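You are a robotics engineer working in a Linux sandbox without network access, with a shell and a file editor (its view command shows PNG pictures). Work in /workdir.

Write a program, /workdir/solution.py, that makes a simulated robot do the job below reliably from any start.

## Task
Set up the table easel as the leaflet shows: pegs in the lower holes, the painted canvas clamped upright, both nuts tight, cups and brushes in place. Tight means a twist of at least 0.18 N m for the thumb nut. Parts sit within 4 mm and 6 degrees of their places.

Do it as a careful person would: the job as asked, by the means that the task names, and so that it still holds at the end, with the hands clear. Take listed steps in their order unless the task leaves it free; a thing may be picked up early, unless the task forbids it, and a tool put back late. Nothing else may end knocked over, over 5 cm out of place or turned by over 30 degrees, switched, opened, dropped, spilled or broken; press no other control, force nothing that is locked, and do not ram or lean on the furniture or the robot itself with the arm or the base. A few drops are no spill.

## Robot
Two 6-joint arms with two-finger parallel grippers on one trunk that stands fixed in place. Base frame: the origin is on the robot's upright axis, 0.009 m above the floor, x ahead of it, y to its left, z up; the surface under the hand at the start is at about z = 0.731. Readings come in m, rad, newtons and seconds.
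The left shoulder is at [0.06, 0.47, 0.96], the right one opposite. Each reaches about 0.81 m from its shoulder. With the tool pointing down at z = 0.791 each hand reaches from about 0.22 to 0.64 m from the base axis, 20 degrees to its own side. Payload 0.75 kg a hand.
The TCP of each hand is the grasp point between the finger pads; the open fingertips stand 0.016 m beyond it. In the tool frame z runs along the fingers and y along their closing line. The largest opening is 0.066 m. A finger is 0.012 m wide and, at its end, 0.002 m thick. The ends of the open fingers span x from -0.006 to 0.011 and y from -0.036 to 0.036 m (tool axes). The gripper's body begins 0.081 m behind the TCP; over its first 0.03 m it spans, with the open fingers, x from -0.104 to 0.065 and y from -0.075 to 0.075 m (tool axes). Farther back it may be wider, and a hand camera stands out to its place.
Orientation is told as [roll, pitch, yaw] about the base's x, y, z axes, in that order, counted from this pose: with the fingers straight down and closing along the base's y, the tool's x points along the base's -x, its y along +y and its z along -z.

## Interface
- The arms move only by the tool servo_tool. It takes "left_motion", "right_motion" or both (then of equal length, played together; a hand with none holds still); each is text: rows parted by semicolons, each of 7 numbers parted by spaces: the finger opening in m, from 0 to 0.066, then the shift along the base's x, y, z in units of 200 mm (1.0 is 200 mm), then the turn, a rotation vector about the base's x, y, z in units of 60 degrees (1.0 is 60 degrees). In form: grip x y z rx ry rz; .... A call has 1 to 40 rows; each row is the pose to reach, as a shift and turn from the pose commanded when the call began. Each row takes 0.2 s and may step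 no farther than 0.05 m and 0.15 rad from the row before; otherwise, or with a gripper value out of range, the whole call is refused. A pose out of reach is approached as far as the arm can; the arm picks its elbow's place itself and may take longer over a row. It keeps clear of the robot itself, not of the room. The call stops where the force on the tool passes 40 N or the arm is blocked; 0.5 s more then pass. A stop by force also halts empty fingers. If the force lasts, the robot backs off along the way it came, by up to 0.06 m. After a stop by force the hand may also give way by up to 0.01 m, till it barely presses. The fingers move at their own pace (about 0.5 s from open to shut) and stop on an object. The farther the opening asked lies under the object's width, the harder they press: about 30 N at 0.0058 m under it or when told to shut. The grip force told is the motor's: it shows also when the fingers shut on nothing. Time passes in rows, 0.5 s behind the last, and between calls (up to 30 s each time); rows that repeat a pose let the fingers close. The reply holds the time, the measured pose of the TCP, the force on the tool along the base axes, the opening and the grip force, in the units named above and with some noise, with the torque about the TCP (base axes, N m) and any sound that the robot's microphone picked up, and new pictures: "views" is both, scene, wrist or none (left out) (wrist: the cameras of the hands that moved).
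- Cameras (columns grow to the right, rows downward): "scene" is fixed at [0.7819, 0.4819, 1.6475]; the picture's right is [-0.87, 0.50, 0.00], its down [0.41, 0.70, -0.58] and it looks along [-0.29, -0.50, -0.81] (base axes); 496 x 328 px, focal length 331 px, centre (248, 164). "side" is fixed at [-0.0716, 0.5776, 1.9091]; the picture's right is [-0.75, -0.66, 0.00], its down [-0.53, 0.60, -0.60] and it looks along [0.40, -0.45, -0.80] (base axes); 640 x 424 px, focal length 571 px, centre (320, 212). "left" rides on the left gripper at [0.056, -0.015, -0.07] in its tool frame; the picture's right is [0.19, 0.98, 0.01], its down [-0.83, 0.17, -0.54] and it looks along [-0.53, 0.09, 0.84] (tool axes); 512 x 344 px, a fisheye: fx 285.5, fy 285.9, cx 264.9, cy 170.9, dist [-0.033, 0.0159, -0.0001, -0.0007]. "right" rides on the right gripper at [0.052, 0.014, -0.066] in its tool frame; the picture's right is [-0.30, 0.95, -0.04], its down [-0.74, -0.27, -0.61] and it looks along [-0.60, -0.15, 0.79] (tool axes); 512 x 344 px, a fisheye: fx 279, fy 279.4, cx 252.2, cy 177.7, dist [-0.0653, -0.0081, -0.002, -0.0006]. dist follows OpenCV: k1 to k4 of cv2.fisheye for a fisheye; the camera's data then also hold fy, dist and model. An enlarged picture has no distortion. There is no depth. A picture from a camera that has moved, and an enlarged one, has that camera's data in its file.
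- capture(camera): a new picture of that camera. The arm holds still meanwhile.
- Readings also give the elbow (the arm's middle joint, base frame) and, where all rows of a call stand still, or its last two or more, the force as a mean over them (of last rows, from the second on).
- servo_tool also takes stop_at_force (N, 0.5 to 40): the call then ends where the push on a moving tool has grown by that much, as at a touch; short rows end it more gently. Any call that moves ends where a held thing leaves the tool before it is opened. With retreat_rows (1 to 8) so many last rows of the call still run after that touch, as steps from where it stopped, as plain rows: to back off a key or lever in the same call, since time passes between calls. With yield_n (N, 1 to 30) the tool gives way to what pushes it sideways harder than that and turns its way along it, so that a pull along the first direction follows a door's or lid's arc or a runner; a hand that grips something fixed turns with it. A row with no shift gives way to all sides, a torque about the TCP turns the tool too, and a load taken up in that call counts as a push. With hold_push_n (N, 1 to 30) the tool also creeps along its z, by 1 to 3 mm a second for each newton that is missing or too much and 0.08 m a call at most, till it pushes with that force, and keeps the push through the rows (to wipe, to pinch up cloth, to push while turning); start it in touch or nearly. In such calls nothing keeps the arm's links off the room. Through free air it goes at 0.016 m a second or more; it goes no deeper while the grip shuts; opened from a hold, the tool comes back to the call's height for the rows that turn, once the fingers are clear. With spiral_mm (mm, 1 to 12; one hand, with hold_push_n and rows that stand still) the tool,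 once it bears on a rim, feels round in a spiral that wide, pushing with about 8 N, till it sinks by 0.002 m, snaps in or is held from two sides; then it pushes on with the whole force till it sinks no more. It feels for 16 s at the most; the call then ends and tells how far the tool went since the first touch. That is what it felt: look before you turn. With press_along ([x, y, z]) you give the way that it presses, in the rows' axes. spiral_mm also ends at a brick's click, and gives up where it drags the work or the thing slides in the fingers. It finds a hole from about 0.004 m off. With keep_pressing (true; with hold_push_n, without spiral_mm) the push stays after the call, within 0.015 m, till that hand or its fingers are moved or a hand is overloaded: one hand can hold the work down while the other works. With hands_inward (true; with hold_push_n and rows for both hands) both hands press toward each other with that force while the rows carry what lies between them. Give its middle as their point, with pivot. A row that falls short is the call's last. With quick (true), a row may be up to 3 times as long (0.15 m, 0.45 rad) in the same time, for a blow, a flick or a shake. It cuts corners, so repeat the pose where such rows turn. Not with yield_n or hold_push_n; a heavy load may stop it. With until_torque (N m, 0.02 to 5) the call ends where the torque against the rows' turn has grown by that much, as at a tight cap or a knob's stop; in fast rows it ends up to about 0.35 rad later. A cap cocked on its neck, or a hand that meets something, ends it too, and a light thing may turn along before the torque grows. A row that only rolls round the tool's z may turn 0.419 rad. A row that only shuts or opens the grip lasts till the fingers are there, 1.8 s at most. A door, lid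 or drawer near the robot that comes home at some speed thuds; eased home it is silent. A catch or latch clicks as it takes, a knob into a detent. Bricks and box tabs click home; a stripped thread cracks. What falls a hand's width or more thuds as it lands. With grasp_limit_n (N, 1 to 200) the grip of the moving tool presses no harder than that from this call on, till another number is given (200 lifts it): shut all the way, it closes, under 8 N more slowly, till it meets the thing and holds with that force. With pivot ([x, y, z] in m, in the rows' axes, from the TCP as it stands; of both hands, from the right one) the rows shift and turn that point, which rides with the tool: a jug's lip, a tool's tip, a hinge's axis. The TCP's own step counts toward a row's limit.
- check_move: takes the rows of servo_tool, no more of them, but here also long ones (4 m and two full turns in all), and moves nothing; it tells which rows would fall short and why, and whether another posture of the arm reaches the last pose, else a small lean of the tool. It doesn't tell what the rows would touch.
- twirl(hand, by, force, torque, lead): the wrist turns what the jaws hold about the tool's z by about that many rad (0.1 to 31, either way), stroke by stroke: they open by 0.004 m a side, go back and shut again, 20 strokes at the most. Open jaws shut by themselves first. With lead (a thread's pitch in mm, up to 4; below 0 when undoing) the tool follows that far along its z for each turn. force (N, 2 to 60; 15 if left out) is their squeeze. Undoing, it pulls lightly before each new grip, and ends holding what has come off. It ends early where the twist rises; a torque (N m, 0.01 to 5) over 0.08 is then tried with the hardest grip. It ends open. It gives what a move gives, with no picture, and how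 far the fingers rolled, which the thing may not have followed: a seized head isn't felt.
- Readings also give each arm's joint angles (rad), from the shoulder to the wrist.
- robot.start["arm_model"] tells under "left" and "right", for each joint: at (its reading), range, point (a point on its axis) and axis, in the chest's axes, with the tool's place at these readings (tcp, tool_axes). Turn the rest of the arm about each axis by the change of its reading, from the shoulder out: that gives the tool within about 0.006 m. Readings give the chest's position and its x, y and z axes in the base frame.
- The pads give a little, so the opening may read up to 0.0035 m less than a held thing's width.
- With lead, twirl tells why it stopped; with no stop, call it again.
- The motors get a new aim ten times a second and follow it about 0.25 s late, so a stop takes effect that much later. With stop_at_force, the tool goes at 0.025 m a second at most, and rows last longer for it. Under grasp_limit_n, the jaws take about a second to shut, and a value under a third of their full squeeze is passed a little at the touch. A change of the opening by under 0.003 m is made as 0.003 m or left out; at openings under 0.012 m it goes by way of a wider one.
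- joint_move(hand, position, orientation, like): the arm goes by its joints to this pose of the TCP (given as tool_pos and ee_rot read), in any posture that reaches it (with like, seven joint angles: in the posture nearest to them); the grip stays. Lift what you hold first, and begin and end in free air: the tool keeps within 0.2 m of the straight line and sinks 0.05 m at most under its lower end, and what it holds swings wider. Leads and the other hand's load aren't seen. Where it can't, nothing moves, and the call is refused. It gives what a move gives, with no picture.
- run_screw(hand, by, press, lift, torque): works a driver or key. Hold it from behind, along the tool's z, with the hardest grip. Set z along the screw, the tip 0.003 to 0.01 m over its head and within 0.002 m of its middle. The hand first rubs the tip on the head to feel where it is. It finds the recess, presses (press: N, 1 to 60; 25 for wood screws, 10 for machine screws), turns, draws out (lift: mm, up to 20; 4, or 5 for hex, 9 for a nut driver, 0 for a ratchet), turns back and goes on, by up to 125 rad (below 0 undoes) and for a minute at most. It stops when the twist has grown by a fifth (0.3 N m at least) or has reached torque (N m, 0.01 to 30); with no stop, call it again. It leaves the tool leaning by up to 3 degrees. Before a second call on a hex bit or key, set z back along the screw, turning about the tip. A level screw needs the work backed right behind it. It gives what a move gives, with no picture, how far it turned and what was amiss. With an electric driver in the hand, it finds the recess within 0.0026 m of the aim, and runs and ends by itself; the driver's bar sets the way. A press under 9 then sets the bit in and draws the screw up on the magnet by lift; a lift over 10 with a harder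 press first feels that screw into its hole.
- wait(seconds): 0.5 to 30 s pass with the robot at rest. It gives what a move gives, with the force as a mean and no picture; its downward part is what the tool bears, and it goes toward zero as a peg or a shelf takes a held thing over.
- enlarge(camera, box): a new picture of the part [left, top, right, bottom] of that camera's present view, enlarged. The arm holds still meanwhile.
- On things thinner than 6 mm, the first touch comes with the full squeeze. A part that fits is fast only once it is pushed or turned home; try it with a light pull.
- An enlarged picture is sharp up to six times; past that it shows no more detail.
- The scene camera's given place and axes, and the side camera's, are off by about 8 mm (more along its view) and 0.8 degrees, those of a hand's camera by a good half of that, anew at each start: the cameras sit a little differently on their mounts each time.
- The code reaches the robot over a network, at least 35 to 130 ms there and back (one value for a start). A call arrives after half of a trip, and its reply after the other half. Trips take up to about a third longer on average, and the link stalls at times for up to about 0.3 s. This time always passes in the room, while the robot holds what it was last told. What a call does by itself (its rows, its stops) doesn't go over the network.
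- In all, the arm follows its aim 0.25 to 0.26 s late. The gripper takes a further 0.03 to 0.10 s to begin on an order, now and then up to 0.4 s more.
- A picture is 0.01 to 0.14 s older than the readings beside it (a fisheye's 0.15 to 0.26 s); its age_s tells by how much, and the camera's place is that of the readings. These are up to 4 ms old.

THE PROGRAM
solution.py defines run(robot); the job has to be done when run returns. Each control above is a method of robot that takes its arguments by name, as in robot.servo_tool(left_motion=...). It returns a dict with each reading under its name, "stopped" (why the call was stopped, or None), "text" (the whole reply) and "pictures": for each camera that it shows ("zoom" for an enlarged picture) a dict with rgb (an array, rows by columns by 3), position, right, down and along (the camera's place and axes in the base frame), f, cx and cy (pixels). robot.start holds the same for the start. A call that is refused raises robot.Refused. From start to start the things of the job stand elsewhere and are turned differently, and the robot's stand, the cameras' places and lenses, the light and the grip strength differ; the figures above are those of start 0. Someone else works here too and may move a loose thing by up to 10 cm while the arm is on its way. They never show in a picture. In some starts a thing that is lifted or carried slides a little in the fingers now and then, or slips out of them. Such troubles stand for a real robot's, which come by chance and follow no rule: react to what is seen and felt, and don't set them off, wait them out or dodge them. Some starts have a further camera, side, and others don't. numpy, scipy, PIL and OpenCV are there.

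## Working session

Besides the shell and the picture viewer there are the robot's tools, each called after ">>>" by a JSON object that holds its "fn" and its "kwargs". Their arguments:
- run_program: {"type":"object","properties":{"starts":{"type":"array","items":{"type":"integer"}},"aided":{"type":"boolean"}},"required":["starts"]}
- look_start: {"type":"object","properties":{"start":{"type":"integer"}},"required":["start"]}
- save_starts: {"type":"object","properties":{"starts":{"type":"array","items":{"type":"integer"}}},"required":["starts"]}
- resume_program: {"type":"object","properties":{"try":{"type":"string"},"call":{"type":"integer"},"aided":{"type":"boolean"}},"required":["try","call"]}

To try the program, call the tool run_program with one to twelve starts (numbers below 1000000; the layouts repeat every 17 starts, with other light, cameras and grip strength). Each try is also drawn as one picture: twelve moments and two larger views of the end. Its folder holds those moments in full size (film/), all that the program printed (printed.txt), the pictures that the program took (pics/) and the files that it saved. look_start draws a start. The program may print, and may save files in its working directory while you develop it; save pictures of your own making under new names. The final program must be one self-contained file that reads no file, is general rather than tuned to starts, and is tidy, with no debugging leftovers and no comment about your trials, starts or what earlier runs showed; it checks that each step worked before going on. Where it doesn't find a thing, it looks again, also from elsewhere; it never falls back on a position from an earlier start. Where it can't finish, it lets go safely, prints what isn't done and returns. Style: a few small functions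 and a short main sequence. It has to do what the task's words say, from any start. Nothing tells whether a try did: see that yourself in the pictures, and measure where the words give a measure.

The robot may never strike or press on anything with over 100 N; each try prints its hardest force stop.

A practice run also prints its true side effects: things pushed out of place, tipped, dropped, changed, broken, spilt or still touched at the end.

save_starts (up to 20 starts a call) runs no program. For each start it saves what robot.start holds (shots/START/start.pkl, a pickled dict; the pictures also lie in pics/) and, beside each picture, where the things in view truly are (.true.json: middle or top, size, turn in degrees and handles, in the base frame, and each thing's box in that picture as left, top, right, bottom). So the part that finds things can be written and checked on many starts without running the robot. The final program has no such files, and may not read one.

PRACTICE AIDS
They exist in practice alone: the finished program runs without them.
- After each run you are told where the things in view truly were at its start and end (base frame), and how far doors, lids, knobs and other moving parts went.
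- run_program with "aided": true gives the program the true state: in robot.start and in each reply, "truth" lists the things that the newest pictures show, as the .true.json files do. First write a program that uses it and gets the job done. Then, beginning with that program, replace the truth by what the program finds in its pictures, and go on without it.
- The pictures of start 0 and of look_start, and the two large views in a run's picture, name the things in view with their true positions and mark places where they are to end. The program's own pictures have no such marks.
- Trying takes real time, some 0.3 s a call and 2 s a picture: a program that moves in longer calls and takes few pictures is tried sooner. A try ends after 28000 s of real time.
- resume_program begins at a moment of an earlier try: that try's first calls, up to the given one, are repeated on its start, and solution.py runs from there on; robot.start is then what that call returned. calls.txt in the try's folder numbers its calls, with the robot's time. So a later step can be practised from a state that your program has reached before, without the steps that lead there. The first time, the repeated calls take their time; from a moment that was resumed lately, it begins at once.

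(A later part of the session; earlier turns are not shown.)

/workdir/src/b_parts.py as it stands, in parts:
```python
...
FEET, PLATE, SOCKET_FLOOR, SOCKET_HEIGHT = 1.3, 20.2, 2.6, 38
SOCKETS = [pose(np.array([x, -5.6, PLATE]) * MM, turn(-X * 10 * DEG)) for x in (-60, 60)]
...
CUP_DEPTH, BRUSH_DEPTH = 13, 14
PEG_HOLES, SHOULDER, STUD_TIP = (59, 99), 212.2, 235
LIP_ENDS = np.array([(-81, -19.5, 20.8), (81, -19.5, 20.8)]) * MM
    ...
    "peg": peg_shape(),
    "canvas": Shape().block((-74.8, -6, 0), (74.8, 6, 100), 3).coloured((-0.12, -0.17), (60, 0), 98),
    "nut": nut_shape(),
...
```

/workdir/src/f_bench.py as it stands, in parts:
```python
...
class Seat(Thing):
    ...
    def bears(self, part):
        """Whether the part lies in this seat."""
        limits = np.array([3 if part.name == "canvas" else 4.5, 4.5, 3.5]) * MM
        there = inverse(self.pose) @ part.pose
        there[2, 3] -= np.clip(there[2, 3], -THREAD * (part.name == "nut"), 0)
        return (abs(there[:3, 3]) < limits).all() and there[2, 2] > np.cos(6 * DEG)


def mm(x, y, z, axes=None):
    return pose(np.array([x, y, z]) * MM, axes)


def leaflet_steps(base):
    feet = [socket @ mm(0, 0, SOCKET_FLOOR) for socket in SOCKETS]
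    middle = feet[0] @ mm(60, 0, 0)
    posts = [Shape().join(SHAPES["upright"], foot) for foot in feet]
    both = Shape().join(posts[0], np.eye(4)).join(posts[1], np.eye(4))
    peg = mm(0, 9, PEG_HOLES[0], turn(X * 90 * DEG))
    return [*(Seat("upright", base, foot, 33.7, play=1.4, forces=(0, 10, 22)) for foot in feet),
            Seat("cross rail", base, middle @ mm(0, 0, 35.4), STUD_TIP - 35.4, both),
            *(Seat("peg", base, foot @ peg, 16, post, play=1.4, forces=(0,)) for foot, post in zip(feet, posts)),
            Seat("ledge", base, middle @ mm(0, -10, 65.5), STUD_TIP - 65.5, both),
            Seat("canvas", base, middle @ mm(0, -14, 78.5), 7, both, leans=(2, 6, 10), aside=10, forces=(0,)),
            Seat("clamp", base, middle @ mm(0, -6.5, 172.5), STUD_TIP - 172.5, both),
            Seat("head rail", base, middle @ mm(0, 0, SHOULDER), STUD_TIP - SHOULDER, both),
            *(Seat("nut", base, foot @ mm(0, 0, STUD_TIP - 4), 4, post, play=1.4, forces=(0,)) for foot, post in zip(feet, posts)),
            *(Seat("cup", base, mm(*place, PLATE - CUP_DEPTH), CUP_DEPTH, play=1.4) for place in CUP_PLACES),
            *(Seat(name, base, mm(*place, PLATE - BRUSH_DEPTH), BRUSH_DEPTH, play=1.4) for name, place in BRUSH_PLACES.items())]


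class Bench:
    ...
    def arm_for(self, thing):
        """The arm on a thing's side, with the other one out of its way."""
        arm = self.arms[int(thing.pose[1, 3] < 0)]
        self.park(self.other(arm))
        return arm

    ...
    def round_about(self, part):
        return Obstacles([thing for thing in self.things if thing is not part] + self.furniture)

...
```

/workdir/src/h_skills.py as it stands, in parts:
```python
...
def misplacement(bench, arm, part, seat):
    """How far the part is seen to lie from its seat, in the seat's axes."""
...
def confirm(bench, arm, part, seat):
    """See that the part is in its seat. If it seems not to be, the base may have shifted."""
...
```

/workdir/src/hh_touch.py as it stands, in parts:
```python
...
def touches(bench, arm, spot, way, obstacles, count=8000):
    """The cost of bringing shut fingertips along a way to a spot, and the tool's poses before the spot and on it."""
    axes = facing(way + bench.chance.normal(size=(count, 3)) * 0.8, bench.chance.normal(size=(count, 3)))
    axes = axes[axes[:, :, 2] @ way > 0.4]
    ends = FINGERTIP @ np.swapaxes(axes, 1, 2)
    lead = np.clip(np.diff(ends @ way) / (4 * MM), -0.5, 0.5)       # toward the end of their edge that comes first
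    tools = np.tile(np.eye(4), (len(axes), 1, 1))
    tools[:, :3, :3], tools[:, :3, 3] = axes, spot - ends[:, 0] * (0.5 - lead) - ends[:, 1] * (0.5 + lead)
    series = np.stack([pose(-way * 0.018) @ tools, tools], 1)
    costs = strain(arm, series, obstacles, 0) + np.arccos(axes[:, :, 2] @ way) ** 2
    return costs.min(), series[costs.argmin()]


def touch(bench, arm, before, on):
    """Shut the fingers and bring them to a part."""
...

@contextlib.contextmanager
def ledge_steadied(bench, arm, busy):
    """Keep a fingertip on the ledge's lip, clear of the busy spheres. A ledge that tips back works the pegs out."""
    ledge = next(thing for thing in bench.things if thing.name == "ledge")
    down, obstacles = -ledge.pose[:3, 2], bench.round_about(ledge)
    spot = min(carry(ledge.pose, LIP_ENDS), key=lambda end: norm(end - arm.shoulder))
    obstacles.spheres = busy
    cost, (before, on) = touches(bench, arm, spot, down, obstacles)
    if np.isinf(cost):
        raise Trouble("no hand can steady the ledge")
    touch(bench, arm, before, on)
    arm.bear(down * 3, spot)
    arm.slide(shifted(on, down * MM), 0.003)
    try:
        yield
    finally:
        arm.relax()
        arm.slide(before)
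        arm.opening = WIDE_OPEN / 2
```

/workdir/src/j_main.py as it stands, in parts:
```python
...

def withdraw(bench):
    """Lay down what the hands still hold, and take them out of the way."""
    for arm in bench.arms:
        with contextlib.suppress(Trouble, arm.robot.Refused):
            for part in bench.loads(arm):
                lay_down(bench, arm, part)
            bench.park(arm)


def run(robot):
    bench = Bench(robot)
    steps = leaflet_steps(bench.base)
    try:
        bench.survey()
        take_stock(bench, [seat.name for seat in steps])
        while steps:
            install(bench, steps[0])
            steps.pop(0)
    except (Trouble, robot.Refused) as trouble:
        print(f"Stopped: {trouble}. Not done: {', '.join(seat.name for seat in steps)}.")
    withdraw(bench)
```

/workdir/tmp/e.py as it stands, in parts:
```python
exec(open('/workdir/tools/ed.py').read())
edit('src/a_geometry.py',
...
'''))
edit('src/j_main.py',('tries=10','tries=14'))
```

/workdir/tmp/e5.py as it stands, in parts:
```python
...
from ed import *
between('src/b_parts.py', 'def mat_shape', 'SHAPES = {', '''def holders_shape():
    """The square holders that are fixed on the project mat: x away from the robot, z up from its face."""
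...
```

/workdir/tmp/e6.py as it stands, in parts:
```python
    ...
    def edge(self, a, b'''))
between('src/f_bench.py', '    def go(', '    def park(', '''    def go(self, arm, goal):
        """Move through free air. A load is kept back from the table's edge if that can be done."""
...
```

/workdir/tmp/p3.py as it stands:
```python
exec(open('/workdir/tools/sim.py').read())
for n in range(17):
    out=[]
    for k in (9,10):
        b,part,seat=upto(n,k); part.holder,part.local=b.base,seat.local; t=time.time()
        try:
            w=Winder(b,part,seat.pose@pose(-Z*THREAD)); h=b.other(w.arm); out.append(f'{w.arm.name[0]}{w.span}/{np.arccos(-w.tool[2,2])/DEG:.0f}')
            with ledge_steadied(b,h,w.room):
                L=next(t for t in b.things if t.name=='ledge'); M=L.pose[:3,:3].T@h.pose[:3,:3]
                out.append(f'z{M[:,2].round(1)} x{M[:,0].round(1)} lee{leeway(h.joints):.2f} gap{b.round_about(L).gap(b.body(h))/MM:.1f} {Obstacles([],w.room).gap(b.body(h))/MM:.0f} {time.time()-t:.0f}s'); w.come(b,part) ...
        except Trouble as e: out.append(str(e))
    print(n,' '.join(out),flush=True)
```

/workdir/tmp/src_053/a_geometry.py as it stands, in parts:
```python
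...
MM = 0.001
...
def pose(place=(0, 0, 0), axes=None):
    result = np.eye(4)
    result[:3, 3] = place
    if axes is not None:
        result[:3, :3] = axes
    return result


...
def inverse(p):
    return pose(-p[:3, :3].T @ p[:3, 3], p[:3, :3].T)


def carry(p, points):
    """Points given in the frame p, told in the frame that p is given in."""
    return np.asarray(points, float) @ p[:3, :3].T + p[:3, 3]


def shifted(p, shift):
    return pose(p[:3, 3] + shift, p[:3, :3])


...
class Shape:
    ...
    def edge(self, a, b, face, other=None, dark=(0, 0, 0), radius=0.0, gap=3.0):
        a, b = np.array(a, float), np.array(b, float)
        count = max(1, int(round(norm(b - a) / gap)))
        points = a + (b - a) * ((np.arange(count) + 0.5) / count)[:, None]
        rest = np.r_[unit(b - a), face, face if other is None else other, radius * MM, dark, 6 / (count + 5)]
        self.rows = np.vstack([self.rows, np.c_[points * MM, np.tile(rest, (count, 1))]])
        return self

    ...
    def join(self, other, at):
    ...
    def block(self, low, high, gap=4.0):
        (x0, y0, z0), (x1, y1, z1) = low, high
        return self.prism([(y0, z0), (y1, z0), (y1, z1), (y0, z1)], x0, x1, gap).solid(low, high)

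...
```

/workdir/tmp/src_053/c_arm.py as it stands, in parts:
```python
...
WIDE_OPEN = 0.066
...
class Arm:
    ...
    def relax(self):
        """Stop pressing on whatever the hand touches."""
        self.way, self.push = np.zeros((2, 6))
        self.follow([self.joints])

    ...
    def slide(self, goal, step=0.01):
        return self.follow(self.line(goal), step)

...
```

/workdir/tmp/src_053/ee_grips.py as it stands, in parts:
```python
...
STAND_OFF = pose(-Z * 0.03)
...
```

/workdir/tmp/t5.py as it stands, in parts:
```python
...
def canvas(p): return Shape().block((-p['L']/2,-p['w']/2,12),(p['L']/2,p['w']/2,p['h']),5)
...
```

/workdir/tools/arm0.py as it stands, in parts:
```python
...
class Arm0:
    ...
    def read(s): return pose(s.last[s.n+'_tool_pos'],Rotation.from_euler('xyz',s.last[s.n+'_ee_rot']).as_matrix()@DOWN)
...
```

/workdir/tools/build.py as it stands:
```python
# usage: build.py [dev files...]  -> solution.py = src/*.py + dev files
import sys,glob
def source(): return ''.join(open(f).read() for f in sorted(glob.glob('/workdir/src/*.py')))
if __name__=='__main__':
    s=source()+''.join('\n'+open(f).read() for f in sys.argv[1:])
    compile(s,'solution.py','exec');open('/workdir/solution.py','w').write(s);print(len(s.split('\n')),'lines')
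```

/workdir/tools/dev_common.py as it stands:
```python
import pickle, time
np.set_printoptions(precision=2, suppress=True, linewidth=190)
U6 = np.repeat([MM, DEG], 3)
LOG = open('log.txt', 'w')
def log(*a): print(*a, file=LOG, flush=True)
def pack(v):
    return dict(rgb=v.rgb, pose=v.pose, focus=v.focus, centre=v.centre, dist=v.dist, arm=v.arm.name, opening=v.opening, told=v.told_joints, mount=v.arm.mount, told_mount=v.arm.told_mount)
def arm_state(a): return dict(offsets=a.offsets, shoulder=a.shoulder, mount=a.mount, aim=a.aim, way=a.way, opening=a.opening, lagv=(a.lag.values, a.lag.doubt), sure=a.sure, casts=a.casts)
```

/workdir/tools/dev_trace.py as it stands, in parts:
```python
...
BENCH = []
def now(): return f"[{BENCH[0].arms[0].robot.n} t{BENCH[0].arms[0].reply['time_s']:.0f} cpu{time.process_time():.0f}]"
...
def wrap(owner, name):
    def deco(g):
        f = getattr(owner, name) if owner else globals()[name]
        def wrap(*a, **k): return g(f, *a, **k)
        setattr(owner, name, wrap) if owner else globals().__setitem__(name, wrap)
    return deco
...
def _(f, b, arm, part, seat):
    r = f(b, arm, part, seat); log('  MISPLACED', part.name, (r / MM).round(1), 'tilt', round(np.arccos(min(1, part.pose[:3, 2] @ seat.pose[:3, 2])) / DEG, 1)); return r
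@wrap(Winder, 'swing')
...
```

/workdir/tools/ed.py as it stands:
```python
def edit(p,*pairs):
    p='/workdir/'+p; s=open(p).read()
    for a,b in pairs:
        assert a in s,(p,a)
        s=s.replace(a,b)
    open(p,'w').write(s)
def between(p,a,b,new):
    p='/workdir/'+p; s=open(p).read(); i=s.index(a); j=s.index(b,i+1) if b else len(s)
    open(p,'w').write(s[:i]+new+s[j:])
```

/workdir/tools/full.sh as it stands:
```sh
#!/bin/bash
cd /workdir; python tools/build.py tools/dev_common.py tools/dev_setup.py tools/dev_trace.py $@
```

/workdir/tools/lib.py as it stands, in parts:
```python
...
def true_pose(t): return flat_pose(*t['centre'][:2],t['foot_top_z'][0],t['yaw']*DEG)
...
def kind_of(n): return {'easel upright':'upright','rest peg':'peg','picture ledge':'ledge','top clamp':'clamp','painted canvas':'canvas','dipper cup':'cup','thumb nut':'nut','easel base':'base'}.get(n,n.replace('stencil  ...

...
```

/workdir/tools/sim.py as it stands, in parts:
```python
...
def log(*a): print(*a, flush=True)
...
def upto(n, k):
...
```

```bash
cd /workdir; for d in runs/053* runs/052*; do echo $d $(grep -a "MISPLACED \(peg\|canvas\|ledge\|clamp\)" $d/log.txt | sed 's/MISPLACED//; s/tilt/t/' | tr -s ' ' | tr '\n' ' '); done; for d in runs/053*; do grep -a -B6 "MISPLACED peg" $d/log.txt | grep -a sink | cut -c1-130; done
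```

```text
runs/053_start51 peg [0.2 0.1 0.8] t 2.6 peg [-0.4 -0.8 0.2] t 2.2 ledge [-0.8 -0.2 -1. ] t 2.7 canvas [ 1.6 0.9 -1.5] t 0.5 clamp [ 0.2 0.2 -0. ] t 1.6
runs/053_start53 peg [ 0.3 -0.3 0.8] t 2.0 peg [-0.1 -0.4 0.8] t 1.8 ledge [-0.6 -0.2 -1.3] t 1.8 canvas [ 1. 0.8 -0.6] t 0.2 clamp [ 0.5 -1.3 -0.1] t 4.9
runs/053_start54 peg [ 0.2 -0.1 1. ] t 2.1 peg [-0.5 -0.3 0.7] t 2.1 ledge [-0.5 0.2 -1.1] t 2.9 canvas [ 0.4 0.8 -3.1] t 0.3 clamp [-0.4 -0.5 -0.2] t 3.0
runs/053_start55 peg [ 0.2 -0.2 1.1] t 2.3 peg [-0.2 -0.3 0.9] t 2.1 ledge [ 0.4 -0. -0.5] t 3.1 canvas [ 0.7 0.7 -1.4] t 0.2 clamp [-0.7 -0.2 -0.3] t 1.4
runs/053_start57 peg [ 0.2 -0.7 0.5] t 2.0 peg [-0.2 -0.8 0.5] t 1.0 ledge [-1.1 0.3 0.2] t 1.9 canvas [ 1.4 0.9 -0.3] t 0.3 clamp [-1. 0.3 1.2] t 5.9
runs/053_start59 peg [-0.5 0.4 1. ] t 1.4 peg [-0. -1. 1.3] t 0.4 ledge [-0.8 0.3 -1.2] t 2.8 canvas [-1. 0.8 -0.1] t 0.3 clamp [ 0.6 -0.1 -0.4] t 1.5
runs/053_start61 peg [-0.4 -0.4 0.7] t 2.4 peg [-0.4 -0.2 0.8] t 2.3 ledge [-0.9 0.1 -1. ] t 2.9 canvas [-0.7 0.6 -1. ] t 0.5 clamp [ 0.1 0.6 -0.4] t 0.8
runs/053_start64 peg [ 0.1 -0.1 0.9] t 2.3 peg [-0.4 -0.5 0.9] t 2.2 ledge [ 0.7 0.4 -1.1] t 2.6 canvas [ 0. 1.1 -0.3] t 0.2 clamp [-0.1 0.1 -0.4] t 2.4
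runs/052_start10
runs/052_start13
runs/052_start15 peg [-0.1 -0.3 0.5] t 2.6 peg [-0.4 -1.1 -0.1] t 2.5 ledge [-0.1 -0. -1. ] t 2.8 canvas [-0.3 1.1 0.4] t 0.5 clamp [-0.9 -0.6 -0.7] t 5.2
runs/052_start2 peg [ 0.2 -0.6 0.6] t 1.9 peg [-0.3 -0.3 0.9] t 1.9
runs/052_start3
runs/052_start8
    sink [0. 0.] 0 [-0.6 -0.  19.2] -> [ 0.9 -0.4 -0.1] [-0.2  0.1 -0. ] F [-7.  2.  5.] w 12.4 33.1 [355 t623 cpu95]
    sink [0. 0.] 0 [ 0.2  0.  19.2] -> [-1.2 -0.5 -1.1] [-0.1  0.  -0. ] F [ 6.  3. 11.] w 12.4 33.1 [413 t720 cpu99]
    sink [0. 0.] 0 [-0.2 -0.  18.6] -> [ 1.1 -0.6 -0.4] [ 0.  -0.2 -0.3] F [-6.  3.  7.] w 12.4 33.1 [355 t664 cpu102]
    sink [0. 0.] 0 [ 0.5  0.3 18.6] -> [-0.7 -0.4 14.9] [-0.   0.2  0.2] F [7. 2. 5.] w 12.4 32.4 [453 t844 cpu126]
    sink [1.4 0. ] 0 [ 1.9  0.  18.9] -> [-0.4 -0.4  0.1] [ 0.   0.3 -0. ] F [7. 2. 6.] w 12.4 33.1 [460 t851 cpu126]
    sink [0. 0.] 0 [-0.1 -0.  18.8] -> [ 0.9 -0.5 -0.3] [-0.  -0.1 -0.2] F [-4.  2.  4.] w 12.7 33.1 [418 t708 cpu107]
    sink [0. 0.] 0 [-0.1 -0.5 19.1] -> [-0.8 -0.6 15.2] [-0.1  0.3 -0.2] F [3. 1. 4.] w 12.7 33.2 [473 t789 cpu111]
    sink [1.4 0. ] 0 [ 1.4 -0.2 18.7] -> [-0.9 -0.5  0. ] [-0.   0.2  0. ] F [5. 4. 7.] w 12.7 32.8 [480 t795 cpu111]
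    sink [0. 0.] 0 [ 0.2 -0.  19. ] -> [ 0.6 -0.3 -0.2] [-0.1 -0.3 -0.1] F [-6.  2.  5.] w 12.5 33.1 [441 t751 cpu116]
    sink [0. 0.] 0 [ 0.6  0.  19.7] -> [-1.4 -0.5 -0.1] [-0.1  0.2  0.3] F [5. 1. 7.] w 12.5 33.2 [499 t837 cpu121]
    sink [0. 0.] 0 [ 0.1 -0.2 19.4] -> [-0.6 -0.4 -0.1] [-0.8 -0.3  0.1] F [ 5. -3.  5.] w 12.5 19.8 [377 t658 cpu101]
    sink [0. 0.] 0 [-0.2 -0.1 20. ] -> [-0.5  0.3  0.5] [-0.3 -0.4  0.1] F [ 4. -3.  5.] w 12.5 20.1 [496 t871 cpu137]
    sink [0. 0.] 0 [ 0.3  0.5 19.3] -> [-0.9 -0.3 -1.2] [-0.   0.1 -0.2] F [4. 3. 9.] w 12.6 26.9 [377 t666 cpu94]
    sink [0. 0.] 0 [ 0.1  0.2 19.7] -> [-1.  -1.  -1.5] [-0.1  0.1 -0.1] F [ 3.  3. 10.] w 12.6 26.5 [435 t757 cpu99]
    sink [0. 0.] 0 [ 0.3 -0.1 19.2] -> [-1.5  0.3 14.7] [-0.4  0.  -0.1] F [8. 3. 6.] w 12.8 32.7 [376 t663 cpu98]
    sink [1.4 0. ] 0 [ 1.3  0.1 18.2] -> [-1.2 -0.9 -0. ] [-0.2  0.1  0.1] F [ 5. -0.  5.] w 12.8 32.8 [394 t679 cpu98]
    sink [0. 0.] 0 [-0.2  0.3 19.6] -> [-0.7 -1.3  0.1] [-0.1  0.3  0.1] F [5. 2. 7.] w 12.5 33.1 [444 t759 cpu102]
    sink [0. 0.] 0 [-0.3  0.1 19.2] -> [ 0.5 -0.4 -0.2] [-0.1 -0.2 -0. ] F [-5.  3.  7.] w 12.6 31.1 [386 t647 cpu102]
    sink [0. 0.] 0 [ 0.2  0.3 19. ] -> [-1. -1.  0.] [ 0.1 -0.1  0.1] F [6. 2. 5.] w 12.6 31.0 [442 t736 cpu106]
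```

```bash
cd /workdir; python - <<'EOF'
exec(open('tools/ed.py').read())
open('src/hh_touch.py','a').write('''

def centre_canvas(bench, canvas):
    """The canvas may wander along the ledge as the nuts are turned. Push it back by its edge."""
    seat, beyond = canvas.seat, {}      # for each side, how much the arm gives
    for _ in range(6):
        off = misplacement(bench, bench.arm_for(canvas), canvas, seat)[0]
        if abs(off) < 1.5 * MM:
            return
        side = np.sign(off)
        beyond[side] = beyond[side] + 0.8 * abs(off) if side in beyond else 1 * MM
        spot = carry(seat.pose, (side * (CANVAS_EDGE * MM - beyond[side]), 0, 0.045))
        options = [(*touches(bench, arm, spot, -side * seat.pose[:3, 0], bench.round_about(canvas)), arm) for arm in bench.arms]
        cost, (before, on), arm = min(options, key=lambda option: option[0])
        if np.isfinite(cost):
            touch(bench, arm, before, on)
            draw_back(arm, before)
''')
edit('src/hh_touch.py',("""        arm.relax()
        arm.slide(before)
        arm.opening = WIDE_OPEN / 2
""","        draw_back(arm, before)\n"),("@contextlib","""def draw_back(arm, before):
    arm.relax()
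    arm.slide(before)
    arm.slide(before @ STAND_OFF)
    arm.opening = WIDE_OPEN / 2


@contextlib"""),("np.stack([pose(-way * 0.018) @ tools, tools], 1)","np.stack([pose(-way * 0.018) @ tools @ STAND_OFF, pose(-way * 0.018) @ tools, tools], 1)"),("series[costs.argmin()]","series[costs.argmin(), 1:]"))
edit('src/b_parts.py',("PEG_HOLES, SHOULDER, STUD_TIP = (59, 99), 212.2, 235","PEG_HOLES, SHOULDER, STUD_TIP, CANVAS_EDGE = (59, 99), 212.2, 235, 74.8"),("block((-74.8, -6, 0), (74.8, 6, 100), 3)","block((-CANVAS_EDGE, -6, 0), (CANVAS_EDGE, 6, 100), 3)"))
edit('src/f_bench.py',("mm(0, -14, 78.5)","mm(0, -15.2, 78.5)"),("""        limits = np.array([3 if part.name == "canvas" else 4.5, 4.5, 3.5]) * MM
""","""        limits = np.array({"canvas": (3.5, 4.5, 4), "peg": (4.5, 4.5, 2.5)}.get(part.name, (4.5, 4.5, 3.5))) * MM
"""))
between('src/j_main.py',"def withdraw","def withdraw",'') if 0 else None
edit('src/j_main.py',("def withdraw",'''def go_over(bench):
    """See that the parts that only rest in their places are still there."""
    for part in sorted(bench.things, key=lambda part: part.pose[1, 3]):
        if part.fitted and part.name == "canvas":
            centre_canvas(bench, part)
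        if part.fitted and part.name in ("peg", "ledge", "canvas", "clamp"):
            confirm(bench, bench.arm_for(part), part, part.seat)


def withdraw'''),("""            steps.pop(0)
""","""            steps.pop(0)
        go_over(bench)
"""),("""{', '.join(seat.name for seat in steps)}""","""{', '.join(seat.name for seat in steps) or 'putting that right'}"""))
EOF
cat > tools/dev_peg.py <<'EOF'
def pegs(tag):
    b = BENCH[0]; R = b.arms[0].robot; T = {}
    if 'truth' not in R.start: return
    for cam in ('scene', 'side', 'left', 'right'):
        try:
            for t in R.capture(camera=cam).get('truth', []): T[t['name'], tuple(np.round(t['centre'], 2))] = t
        except R.Refused: pass
        if sum(k[0] == 'rest peg' for k in T) == 2: break
    T = list(T.values()); base = next((t for t in T if t['name'] == 'easel base'), None)
    if not base: return
    F = inverse(shifted(true_pose(base), Z * FEET * MM) @ SOCKETS[0] @ mm(60, 0, SOCKET_FLOOR))
    names = ('rest peg', 'picture ledge', 'painted canvas', 'top clamp') if tag != 'end' else sorted({t['name'] for t in T})
    log('PEGS', tag, *[f"{kind_of(t['name'])[:3]} {(carry(F, t['centre']) / MM).round().astype(int).tolist()}/{t.get('tilt')}".replace(', ', ',') for n in names for t in sorted(T, key=lambda t: carry(F, t['centre'])[0]) if t['name'] == n], now())
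@wrap(None, 'put_in')
def _(f, b, part, seat):
    f(b, part, seat)
    if part.name in ('ledge', 'canvas', 'clamp', 'head rail', 'nut', 'blue brush'): pegs('after ' + part.name)
@wrap(None, 'withdraw')
def _(f, b): f(b); pegs('end')
@wrap(Winder, 'stroke')
def _(f, w, *a):
    r = f(w, *a)
    if w.count % 8 == 1: pegs(f'stroke {w.count} {a[0]}')
    return r
EOF
cat > tmp/p4.py <<'EOF'
exec(open('/workdir/tools/sim.py').read())
for n in range(17):
    b,part,seat=upto(n,15); part.holder,part.local=b.base,seat.local; can=next(t for t in b.things if t.name=='canvas'); out=[]
    for s in (1,-1):
        o=[(*touches(b,a,carry(can.pose,(s*.073,0,.045)),-s*can.pose[:3,0],b.round_about(can)),a) for a in b.arms]; c,T,a=min(o,key=lambda x:x[0]); out.append(f'{a.name[0]} {c:.1f} {(can.pose[:3,:3].T@T[0,:3,2]).round(1)}')
    print(n,*out,flush=True)
EOF
python tmp/p4.py; python tmp/p3.py | grep -c "no hand"
```

```text
0 r 0.4 [-1.  -0.1 -0.3] l 0.3 [ 1.   0.  -0.2]
1 r 0.3 [-1.  -0.1 -0.2] l 0.5 [ 1.   0.1 -0.2]
2 r 0.4 [-1.  -0.  -0.3] l 0.3 [ 1.  -0.1 -0. ]
3 r 0.3 [-0.9 -0.  -0.3] l 0.3 [ 1.  -0.1 -0.2]
4 r 0.4 [-1.  -0.1 -0.3] l 0.3 [ 1.  -0.1 -0. ]
5 r 0.3 [-1.  -0.1 -0.2] l 0.3 [ 1.  -0.1 -0.1]
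6 l 0.4 [-0.9 -0.1 -0.3] r 0.3 [ 1.  -0.1 -0. ]
7 r 0.3 [-1.  -0.  -0.3] l 0.3 [ 1.  -0.1 -0. ]
8 r 0.4 [-1.  -0.1 -0.3] l 0.3 [ 1.  -0.1 -0.2]
9 r 0.4 [-1.  -0.  -0.2] l 0.3 [ 1.  -0.1 -0. ]
10 r 0.3 [-1.  -0.1 -0.3] l 0.3 [ 1.  -0.  -0.2]
11 r 0.3 [-1.  -0.  -0.3] l 0.3 [ 1.  -0.1 -0. ]
12 l 0.4 [-1.   0.2 -0.2] r 0.3 [ 1.  -0.1 -0.1]
13 r 0.3 [-1.  -0.  -0.3] l 0.3 [ 1.  -0.1 -0. ]
14 l 0.3 [-1.  -0.  -0.3] r 0.3 [ 1.  -0.1 -0.1]
15 r 0.4 [-1.  -0.  -0.2] l 0.3 [ 1.  -0.1 -0. ]
16 r 0.3 [-1.  -0.1 -0.3] l 0.3 [ 1.  -0.1 -0. ]
0
```

```bash
cd /workdir; tools/full.sh tools/dev_peg.py; du -sh runs; df -h /workdir | tail -1; cat tools/sum.sh
```

```text
2470 lines
7.4G	runs
/dev/vda        252G  9.1G   73G  12% /
#!/bin/bash
for d in /workdir/runs/$1_*; do echo "== $(basename $d) $(tail -2 $d/printed.txt | tr '\n' ' ' | cut -c1-200)"; grep -h "TROUBLE\|CALL\|Error" $d/log.txt | sed "s/'_run_module_as_main', //; s/'_run_code', //; s/'<module>', //; s/'run', //; s/'install', //; s/'//g" | cut -c1-${2:-150} | head -${3:-12}; done
```

>>> {"fn": "run_program", "kwargs": {"starts": [69,73,74,75,77,79,80,82], "aided": true}}

```text
start 69: the program ran to its end; ended at 3235 s after 1801 calls; force stops 0; side effects: none; picture: runs/059_start69/film.png
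truly, at the start (base frame, m): easel base middle [0.466, -0.111, 0.777], turned -100.0 degrees; easel upright middle [0.633, -0.015, 0.864], turned 88.0 degrees; rest peg middle [0.344, -0.102, 0.763], turned -111.0 degrees; easel upright middle [0.627, -0.155, 0.864], turned 88.0 degrees; rest peg middle [0.488, -0.358, 0.763], turned -129.0 degrees; cross rail middle [0.379, 0.175, 0.753], turned 88.0 degrees; picture ledge middle [0.453, 0.174, 0.757], turned 76.0 degrees; top clamp middle [0.574, 0.167, 0.756], turned 91.0 degrees; head rail middle [0.647, 0.174, 0.752], turned -78.0 degrees; painted canvas middle [0.628, -0.39, 0.796], turned 88.0 degrees; dipper cup middle [0.441, -0.288, 0.765], turned 114.0 degrees; dipper cup middle [0.396, -0.554, 0.759], turned 34.0 degrees; blue stencil brush middle [0.531, -0.43, 0.807], turned 90.0 degrees; green stencil brush middle [0.531, -0.321, 0.802], turned 120.0 degrees; yellow stencil brush middle [0.504, -0.392, 0.797], turned -60.0 degrees; thumb nut middle [0.389, -0.398, 0.754], turned 12.0 degrees
truly, at the end (base frame, m): easel base middle [0.463, -0.113, 0.777], turned -101.0 degrees; easel upright middle [0.49, -0.057, 0.887], turned 79.0 degrees; rest peg middle [0.471, -0.053, 0.829], turned 75.0 degrees; easel upright middle [0.467, -0.174, 0.887], turned 79.0 degrees; rest peg middle [0.448, -0.17, 0.829], turned 75.0 degrees; cross rail middle [0.466, -0.113, 0.812], turned 79.0 degrees; picture ledge middle [0.461, -0.112, 0.846], turned -101.0 degrees; top clamp middle [0.484, -0.117, 0.951], turned -101.0 degrees; head rail middle [0.498, -0.119, 0.985], turned -101.0 degrees; painted canvas middle [0.465, -0.114, 0.9], turned -101.0 degrees; dipper cup middle [0.451, 0.014, 0.773], turned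 51.0 degrees; dipper cup middle [0.52, 0.0, 0.773], turned 101.0 degrees; blue stencil brush middle [0.484, -0.245, 0.815], turned 124.0 degrees; green stencil brush middle [0.439, -0.237, 0.81], turned 179.0 degrees; yellow stencil brush middle [0.394, -0.228, 0.805], turned 70.0 degrees; thumb nut middle [0.51, -0.061, 0.999], turned 122.0 degrees
Stopped: the peg does not sit right. Not done: putting that right.
fitted 16 [1800 t3235 cpu390] MB 691

start 73: the program ran to its end; ended at 3148 s after 1760 calls; force stops 0; side effects: none; picture: runs/059_start73/film.png
truly, at the start (base frame, m): easel base middle [0.369, -0.055, 0.774], turned -95.0 degrees; easel upright middle [0.558, 0.025, 0.86], turned 85.0 degrees; rest peg middle [0.463, -0.303, 0.76], turned -159.0 degrees; easel upright middle [0.546, -0.115, 0.86], turned 85.0 degrees; rest peg middle [0.577, -0.359, 0.754], turned -66.0 degrees; cross rail middle [0.297, 0.244, 0.75], turned 85.0 degrees; picture ledge middle [0.41, 0.234, 0.753], turned 88.0 degrees; top clamp middle [0.492, 0.226, 0.753], turned 81.0 degrees; head rail middle [0.582, 0.149, 0.749], turned 56.0 degrees; painted canvas middle [0.537, -0.35, 0.793], turned 85.0 degrees; dipper cup middle [0.327, -0.25, 0.762], turned 24.0 degrees; dipper cup middle [0.362, -0.452, 0.762], turned 143.0 degrees; blue stencil brush middle [0.41, -0.4, 0.803], turned 41.0 degrees; green stencil brush middle [0.433, -0.367, 0.798], turned 142.0 degrees; yellow stencil brush middle [0.443, -0.277, 0.793], turned 68.0 degrees; thumb nut middle [0.259, -0.349, 0.75], turned 21.0 degrees
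truly, at the end (base frame, m): easel base middle [0.369, -0.053, 0.774], turned -94.0 degrees; easel upright middle [0.389, 0.005, 0.883], turned 85.0 degrees; easel upright middle [0.38, -0.114, 0.883], turned 85.0 degrees; cross rail middle [0.372, -0.054, 0.809], turned 86.0 degrees; picture ledge middle [0.367, -0.052, 0.843], turned -95.0 degrees; top clamp middle [0.39, -0.055, 0.948], turned -94.0 degrees; head rail middle [0.403, -0.056, 0.982], turned -95.0 degrees; painted canvas middle [0.371, -0.054, 0.897], turned -95.0 degrees; dipper cup middle [0.343, 0.072, 0.77], turned 44.0 degrees; dipper cup middle [0.413, 0.065, 0.77], turned -41.0 degrees; blue stencil brush middle [0.405, -0.182, 0.811], turned 60.0 degrees; green stencil brush middle [0.359, -0.179, 0.806], turned -34.0 degrees; yellow stencil brush middle [0.313, -0.175, 0.801], turned -1.0 degrees; thumb nut middle [0.401, -0.115, 0.996], turned 133.0 degrees; thumb nut middle [0.41, 0.004, 0.996], turned 87.0 degrees
Stopped: the peg has not stayed in its place. Not done: putting that right.
fitted 15 [1756 t3147 cpu494] MB 671

start 74: the program ran to its end; ended at 2735 s after 1538 calls; force stops 0; side effects: none; picture: runs/059_start74/film.png
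truly, at the start (base frame, m): easel base middle [0.456, -0.051, 0.772], turned 78.0 degrees; easel upright middle [0.631, 0.079, 0.858], turned 86.0 degrees; rest peg middle [0.535, -0.26, 0.757], turned 90.0 degrees; easel upright middle [0.619, -0.06, 0.858], turned 85.0 degrees; rest peg middle [0.369, -0.223, 0.757], turned 99.0 degrees; cross rail middle [0.361, 0.251, 0.747], turned 84.0 degrees; picture ledge middle [0.451, 0.269, 0.751], turned 78.0 degrees; top clamp middle [0.555, 0.27, 0.75], turned -82.0 degrees; head rail middle [0.644, 0.275, 0.746], turned 91.0 degrees; painted canvas middle [0.609, -0.295, 0.79], turned 85.0 degrees; dipper cup middle [0.419, -0.25, 0.76], turned -107.0 degrees; dipper cup middle [0.458, -0.471, 0.754], turned -64.0 degrees; blue stencil brush middle [0.5, -0.326, 0.801], turned 17.0 degrees; green stencil brush middle [0.509, -0.287, 0.796], turned -66.0 degrees; yellow stencil brush middle [0.515, -0.222, 0.791], turned -64.0 degrees; thumb nut middle [0.619, -0.404, 0.748], turned -27.0 degrees
truly, at the end (base frame, m): easel base middle [0.441, -0.045, 0.772], turned 72.0 degrees; easel upright middle [0.444, 0.017, 0.881], turned 72.0 degrees; rest peg middle [0.463, 0.011, 0.823], turned 79.0 degrees; easel upright middle [0.408, -0.096, 0.881], turned 73.0 degrees; rest peg middle [0.426, -0.103, 0.823], turned 80.0 degrees; cross rail middle [0.439, -0.044, 0.807], turned 72.0 degrees; picture ledge middle [0.443, -0.045, 0.841], turned 72.0 degrees; top clamp middle [0.421, -0.038, 0.945], turned 72.0 degrees; head rail middle [0.408, -0.033, 0.98], turned 72.0 degrees; painted canvas middle [0.439, -0.042, 0.894], turned 72.0 degrees; dipper cup middle [0.437, -0.171, 0.768], turned 47.0 degrees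; dipper cup middle [0.371, -0.15, 0.768], turned -166.0 degrees; blue stencil brush middle [0.436, 0.09, 0.809], turned -30.0 degrees; green stencil brush middle [0.48, 0.075, 0.804], turned 88.0 degrees; yellow stencil brush middle [0.524, 0.061, 0.799], turned 66.0 degrees; thumb nut middle [0.425, 0.023, 0.993], turned 48.0 degrees
Stopped: the peg does not sit right. Not done: putting that right.
fitted 16 [1537 t2734 cpu304] MB 885

start 75: the program ran to its end; ended at 2735 s after 1507 calls; force stops 0; side effects: none; picture: runs/059_start75/film.png
truly, at the start (base frame, m): easel base middle [0.373, -0.008, 0.771], turned -87.0 degrees; easel upright middle [0.572, 0.103, 0.858], turned 88.0 degrees; rest peg middle [0.594, -0.341, 0.757], turned -36.0 degrees; easel upright middle [0.567, -0.037, 0.858], turned 88.0 degrees; rest peg middle [0.334, -0.288, 0.757], turned -79.0 degrees; cross rail middle [0.31, 0.292, 0.747], turned 86.0 degrees; picture ledge middle [0.402, 0.28, 0.751], turned 83.0 degrees; top clamp middle [0.485, 0.259, 0.75], turned 93.0 degrees; head rail middle [0.575, 0.267, 0.746], turned 101.0 degrees; painted canvas middle [0.568, -0.272, 0.79], turned 88.0 degrees; dipper cup middle [0.262, -0.061, 0.757], turned -17.0 degrees; dipper cup middle [0.423, -0.391, 0.759], turned -89.0 degrees; blue stencil brush middle [0.453, -0.247, 0.801], turned -156.0 degrees; green stencil brush middle [0.47, -0.203, 0.796], turned 160.0 degrees; yellow stencil brush middle [0.465, -0.333, 0.791], turned 52.0 degrees; thumb nut middle [0.259, -0.396, 0.742], turned -125.0 degrees
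truly, at the end (base frame, m): easel base middle [0.37, -0.008, 0.771], turned -88.0 degrees; easel upright middle [0.384, 0.052, 0.881], turned 91.0 degrees; rest peg middle [0.369, -0.068, 0.823], turned -99.0 degrees; easel upright middle [0.388, -0.068, 0.881], turned 91.0 degrees; rest peg middle [0.365, 0.052, 0.823], turned 98.0 degrees; cross rail middle [0.373, -0.009, 0.806], turned -88.0 degrees; picture ledge middle [0.368, -0.008, 0.84], turned -88.0 degrees; top clamp middle [0.391, -0.008, 0.945], turned -88.0 degrees; head rail middle [0.404, -0.006, 0.98], turned 91.0 degrees; painted canvas middle [0.372, -0.008, 0.894], turned -88.0 degrees; dipper cup middle [0.331, 0.112, 0.767], turned 16.0 degrees; dipper cup middle [0.401, 0.114, 0.767], turned -30.0 degrees; blue stencil brush middle [0.42, -0.133, 0.809], turned -137.0 degrees; green stencil brush middle [0.374, -0.134, 0.804], turned -70.0 degrees; yellow stencil brush middle [0.328, -0.136, 0.799], turned 73.0 degrees; thumb nut middle [0.408, -0.067, 0.993], turned 61.0 degrees
Stopped: the canvas does not sit right. Not done: putting that right.
fitted 16 [1506 t2735 cpu317] MB 659

start 77: the program ran to its end; ended at 2706 s after 1470 calls; force stops 0; side effects: none; picture: runs/059_start77/film.png
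truly, at the start (base frame, m): easel base middle [0.399, 0.024, 0.767], turned -77.0 degrees; easel upright middle [0.561, 0.131, 0.854], turned 110.0 degrees; rest peg middle [0.304, -0.015, 0.753], turned -107.0 degrees; easel upright middle [0.593, -0.009, 0.854], turned 92.0 degrees; rest peg middle [0.311, -0.134, 0.753], turned -19.0 degrees; cross rail middle [0.336, 0.283, 0.743], turned -87.0 degrees; picture ledge middle [0.4, 0.285, 0.747], turned 99.0 degrees; top clamp middle [0.493, 0.308, 0.746], turned -91.0 degrees; head rail middle [0.592, 0.231, 0.742], turned -65.0 degrees; painted canvas middle [0.609, -0.244, 0.786], turned 92.0 degrees; dipper cup middle [0.304, -0.097, 0.755], turned -127.0 degrees; dipper cup middle [0.544, -0.347, 0.755], turned -154.0 degrees; blue stencil brush middle [0.511, -0.312, 0.797], turned -157.0 degrees; green stencil brush middle [0.514, -0.267, 0.792], turned -139.0 degrees; yellow stencil brush middle [0.508, -0.203, 0.787], turned 144.0 degrees; thumb nut middle [0.456, -0.16, 0.744], turned -68.0 degrees
truly, at the end (base frame, m): easel base middle [0.4, 0.024, 0.767], turned -77.0 degrees; easel upright middle [0.402, 0.086, 0.877], turned 103.0 degrees; rest peg middle [0.383, 0.082, 0.819], turned 132.0 degrees; easel upright middle [0.429, -0.03, 0.877], turned 103.0 degrees; rest peg middle [0.41, -0.034, 0.819], turned 96.0 degrees; cross rail middle [0.402, 0.025, 0.802], turned -77.0 degrees; picture ledge middle [0.398, 0.025, 0.836], turned -77.0 degrees; top clamp middle [0.421, 0.029, 0.941], turned -77.0 degrees; head rail middle [0.433, 0.032, 0.976], turned -78.0 degrees; painted canvas middle [0.402, 0.025, 0.89], turned -77.0 degrees; dipper cup middle [0.338, 0.135, 0.763], turned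 -164.0 degrees; dipper cup middle [0.406, 0.151, 0.763], turned 30.0 degrees; blue stencil brush middle [0.473, -0.088, 0.805], turned -123.0 degrees; green stencil brush middle [0.428, -0.098, 0.8], turned -16.0 degrees; yellow stencil brush middle [0.384, -0.109, 0.795], turned -84.0 degrees; thumb nut middle [0.422, 0.091, 0.989], turned -85.0 degrees
Stopped: the peg has not stayed in its place. Not done: putting that right.
fitted 15 [1469 t2706 cpu292] MB 618

start 79: the program ran to its end; ended at 2925 s after 1684 calls; force stops 0; side effects: none; picture: runs/059_start79/film.png
truly, at the start (base frame, m): easel base middle [0.39, -0.057, 0.773], turned -87.0 degrees; easel upright middle [0.581, -0.012, 0.859], turned 78.0 degrees; rest peg middle [0.247, -0.331, 0.753], turned 107.0 degrees; easel upright middle [0.575, -0.155, 0.859], turned -90.0 degrees; rest peg middle [0.26, -0.363, 0.759], turned 64.0 degrees; cross rail middle [0.365, 0.249, 0.749], turned 73.0 degrees; picture ledge middle [0.648, 0.227, 0.752], turned -147.0 degrees; top clamp middle [0.509, 0.199, 0.752], turned -115.0 degrees; head rail middle [0.461, 0.221, 0.748], turned 64.0 degrees; painted canvas middle [0.56, -0.36, 0.792], turned 83.0 degrees; dipper cup middle [0.385, -0.245, 0.761], turned 139.0 degrees; dipper cup middle [0.498, -0.415, 0.761], turned -47.0 degrees; blue stencil brush middle [0.461, -0.348, 0.802], turned 18.0 degrees; green stencil brush middle [0.453, -0.413, 0.797], turned 41.0 degrees; yellow stencil brush middle [0.473, -0.259, 0.792], turned -147.0 degrees; thumb nut middle [0.403, -0.34, 0.749], turned 176.0 degrees
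truly, at the end (base frame, m): easel base middle [0.391, -0.056, 0.773], turned -87.0 degrees; easel upright middle [0.404, 0.004, 0.882], turned 93.0 degrees; rest peg middle [0.385, 0.003, 0.825], turned 83.0 degrees; easel upright middle [0.41, -0.115, 0.882], turned -87.0 degrees; rest peg middle [0.39, -0.116, 0.825], turned 64.0 degrees; cross rail middle [0.394, -0.056, 0.808], turned -88.0 degrees; picture ledge middle [0.39, -0.056, 0.842], turned -87.0 degrees; top clamp middle [0.413, -0.055, 0.947], turned -87.0 degrees; head rail middle [0.425, -0.054, 0.981], turned 91.0 degrees; painted canvas middle [0.396, -0.057, 0.895], turned -87.0 degrees; dipper cup middle [0.35, 0.064, 0.769], turned 155.0 degrees; dipper cup middle [0.421, 0.067, 0.769], turned 60.0 degrees; blue stencil brush middle [0.442, -0.18, 0.81], turned 50.0 degrees; green stencil brush middle [0.397, -0.182, 0.805], turned 96.0 degrees; yellow stencil brush middle [0.35, -0.184, 0.8], turned 17.0 degrees; thumb nut middle [0.425, 0.005, 0.994], turned -90.0 degrees
Stopped: the peg has not stayed in its place. Not done: putting that right.
fitted 15 [1683 t2925 cpu313] MB 635

start 80: the program ran to its end; ended at 2849 s after 1592 calls; force stops 0; side effects: none; picture: runs/059_start80/film.png
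truly, at the start (base frame, m): easel base middle [0.391, -0.045, 0.771], turned 107.0 degrees; easel upright middle [0.617, 0.047, 0.857], turned 92.0 degrees; rest peg middle [0.472, -0.289, 0.757], turned 6.0 degrees; easel upright middle [0.593, -0.11, 0.857], turned 88.0 degrees; rest peg middle [0.324, -0.233, 0.757], turned -167.0 degrees; cross rail middle [0.354, 0.242, 0.747], turned -100.0 degrees; picture ledge middle [0.44, 0.248, 0.75], turned -95.0 degrees; top clamp middle [0.552, 0.205, 0.75], turned 106.0 degrees; head rail middle [0.673, 0.262, 0.745], turned 23.0 degrees; painted canvas middle [0.622, -0.328, 0.79], turned 89.0 degrees; dipper cup middle [0.564, -0.297, 0.759], turned -42.0 degrees; dipper cup middle [0.594, -0.427, 0.759], turned -91.0 degrees; blue stencil brush middle [0.501, -0.319, 0.8], turned 25.0 degrees; green stencil brush middle [0.512, -0.283, 0.795], turned 172.0 degrees; yellow stencil brush middle [0.522, -0.413, 0.79], turned -123.0 degrees; thumb nut middle [0.308, -0.328, 0.743], turned -51.0 degrees
truly, at the end (base frame, m): easel base middle [0.392, -0.045, 0.771], turned 107.0 degrees; easel upright middle [0.359, 0.007, 0.88], turned 107.0 degrees; rest peg middle [0.378, 0.012, 0.823], turned 115.0 degrees; easel upright middle [0.394, -0.107, 0.88], turned 107.0 degrees; rest peg middle [0.412, -0.101, 0.823], turned -71.0 degrees; cross rail middle [0.39, -0.046, 0.806], turned 107.0 degrees; picture ledge middle [0.394, -0.045, 0.84], turned 107.0 degrees; top clamp middle [0.371, -0.052, 0.945], turned 107.0 degrees; head rail middle [0.358, -0.055, 0.979], turned -74.0 degrees; painted canvas middle [0.389, -0.045, 0.893], turned 106.0 degrees; dipper cup middle [0.461, -0.152, 0.767], turned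 -99.0 degrees; dipper cup middle [0.394, -0.172, 0.767], turned 26.0 degrees; blue stencil brush middle [0.313, 0.062, 0.808], turned 95.0 degrees; green stencil brush middle [0.356, 0.075, 0.803], turned -139.0 degrees; yellow stencil brush middle [0.4, 0.089, 0.798], turned -105.0 degrees; thumb nut middle [0.374, -0.113, 0.992], turned -122.0 degrees
Stopped: the peg does not sit right. Not done: putting that right.
fitted 16 [1591 t2849 cpu347] MB 712

start 82: the program ran to its end; ended at 2517 s after 1431 calls; force stops 0; side effects: none; picture: runs/059_start82/film.png
truly, at the start (base frame, m): easel base middle [0.423, -0.11, 0.786], turned 97.0 degrees; easel upright middle [0.552, 0.02, 0.873], turned 90.0 degrees; rest peg middle [0.271, -0.335, 0.772], turned -55.0 degrees; easel upright middle [0.552, -0.12, 0.873], turned 90.0 degrees; rest peg middle [0.283, -0.422, 0.772], turned 64.0 degrees; cross rail middle [0.327, 0.224, 0.762], turned 86.0 degrees; picture ledge middle [0.402, 0.194, 0.766], turned 91.0 degrees; top clamp middle [0.475, 0.216, 0.765], turned 98.0 degrees; head rail middle [0.581, 0.284, 0.761], turned -148.0 degrees; painted canvas middle [0.562, -0.355, 0.805], turned 90.0 degrees; dipper cup middle [0.296, -0.238, 0.774], turned 70.0 degrees; dipper cup middle [0.35, -0.536, 0.768], turned 12.0 degrees; blue stencil brush middle [0.442, -0.434, 0.816], turned -14.0 degrees; green stencil brush middle [0.484, -0.35, 0.811], turned 41.0 degrees; yellow stencil brush middle [0.462, -0.29, 0.806], turned 90.0 degrees; thumb nut middle [0.284, -0.154, 0.763], turned 24.0 degrees
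truly, at the end (base frame, m): easel base middle [0.421, -0.112, 0.786], turned 96.0 degrees; easel upright middle [0.399, -0.054, 0.896], turned 97.0 degrees; easel upright middle [0.412, -0.173, 0.896], turned 97.0 degrees; rest peg middle [0.418, -0.051, 0.838], turned -114.0 degrees; cross rail middle [0.419, -0.113, 0.821], turned 96.0 degrees; picture ledge middle [0.423, -0.112, 0.855], turned 96.0 degrees; top clamp middle [0.4, -0.115, 0.96], turned 96.0 degrees; head rail middle [0.387, -0.116, 0.994], turned 96.0 degrees; painted canvas middle [0.419, -0.112, 0.909], turned 96.0 degrees; dipper cup middle [0.469, -0.229, 0.782], turned -73.0 degrees; dipper cup middle [0.399, -0.237, 0.782], turned -58.0 degrees; blue stencil brush middle [0.362, 0.009, 0.824], turned -98.0 degrees; green stencil brush middle [0.408, 0.014, 0.819], turned 70.0 degrees; yellow stencil brush middle [0.454, 0.018, 0.814], turned 65.0 degrees; thumb nut middle [0.392, -0.175, 1.008], turned 36.0 degrees; thumb nut middle [0.379, -0.056, 1.008], turned 73.0 degrees
fitted 16 [1427 t2517 cpu229] MB 812
```

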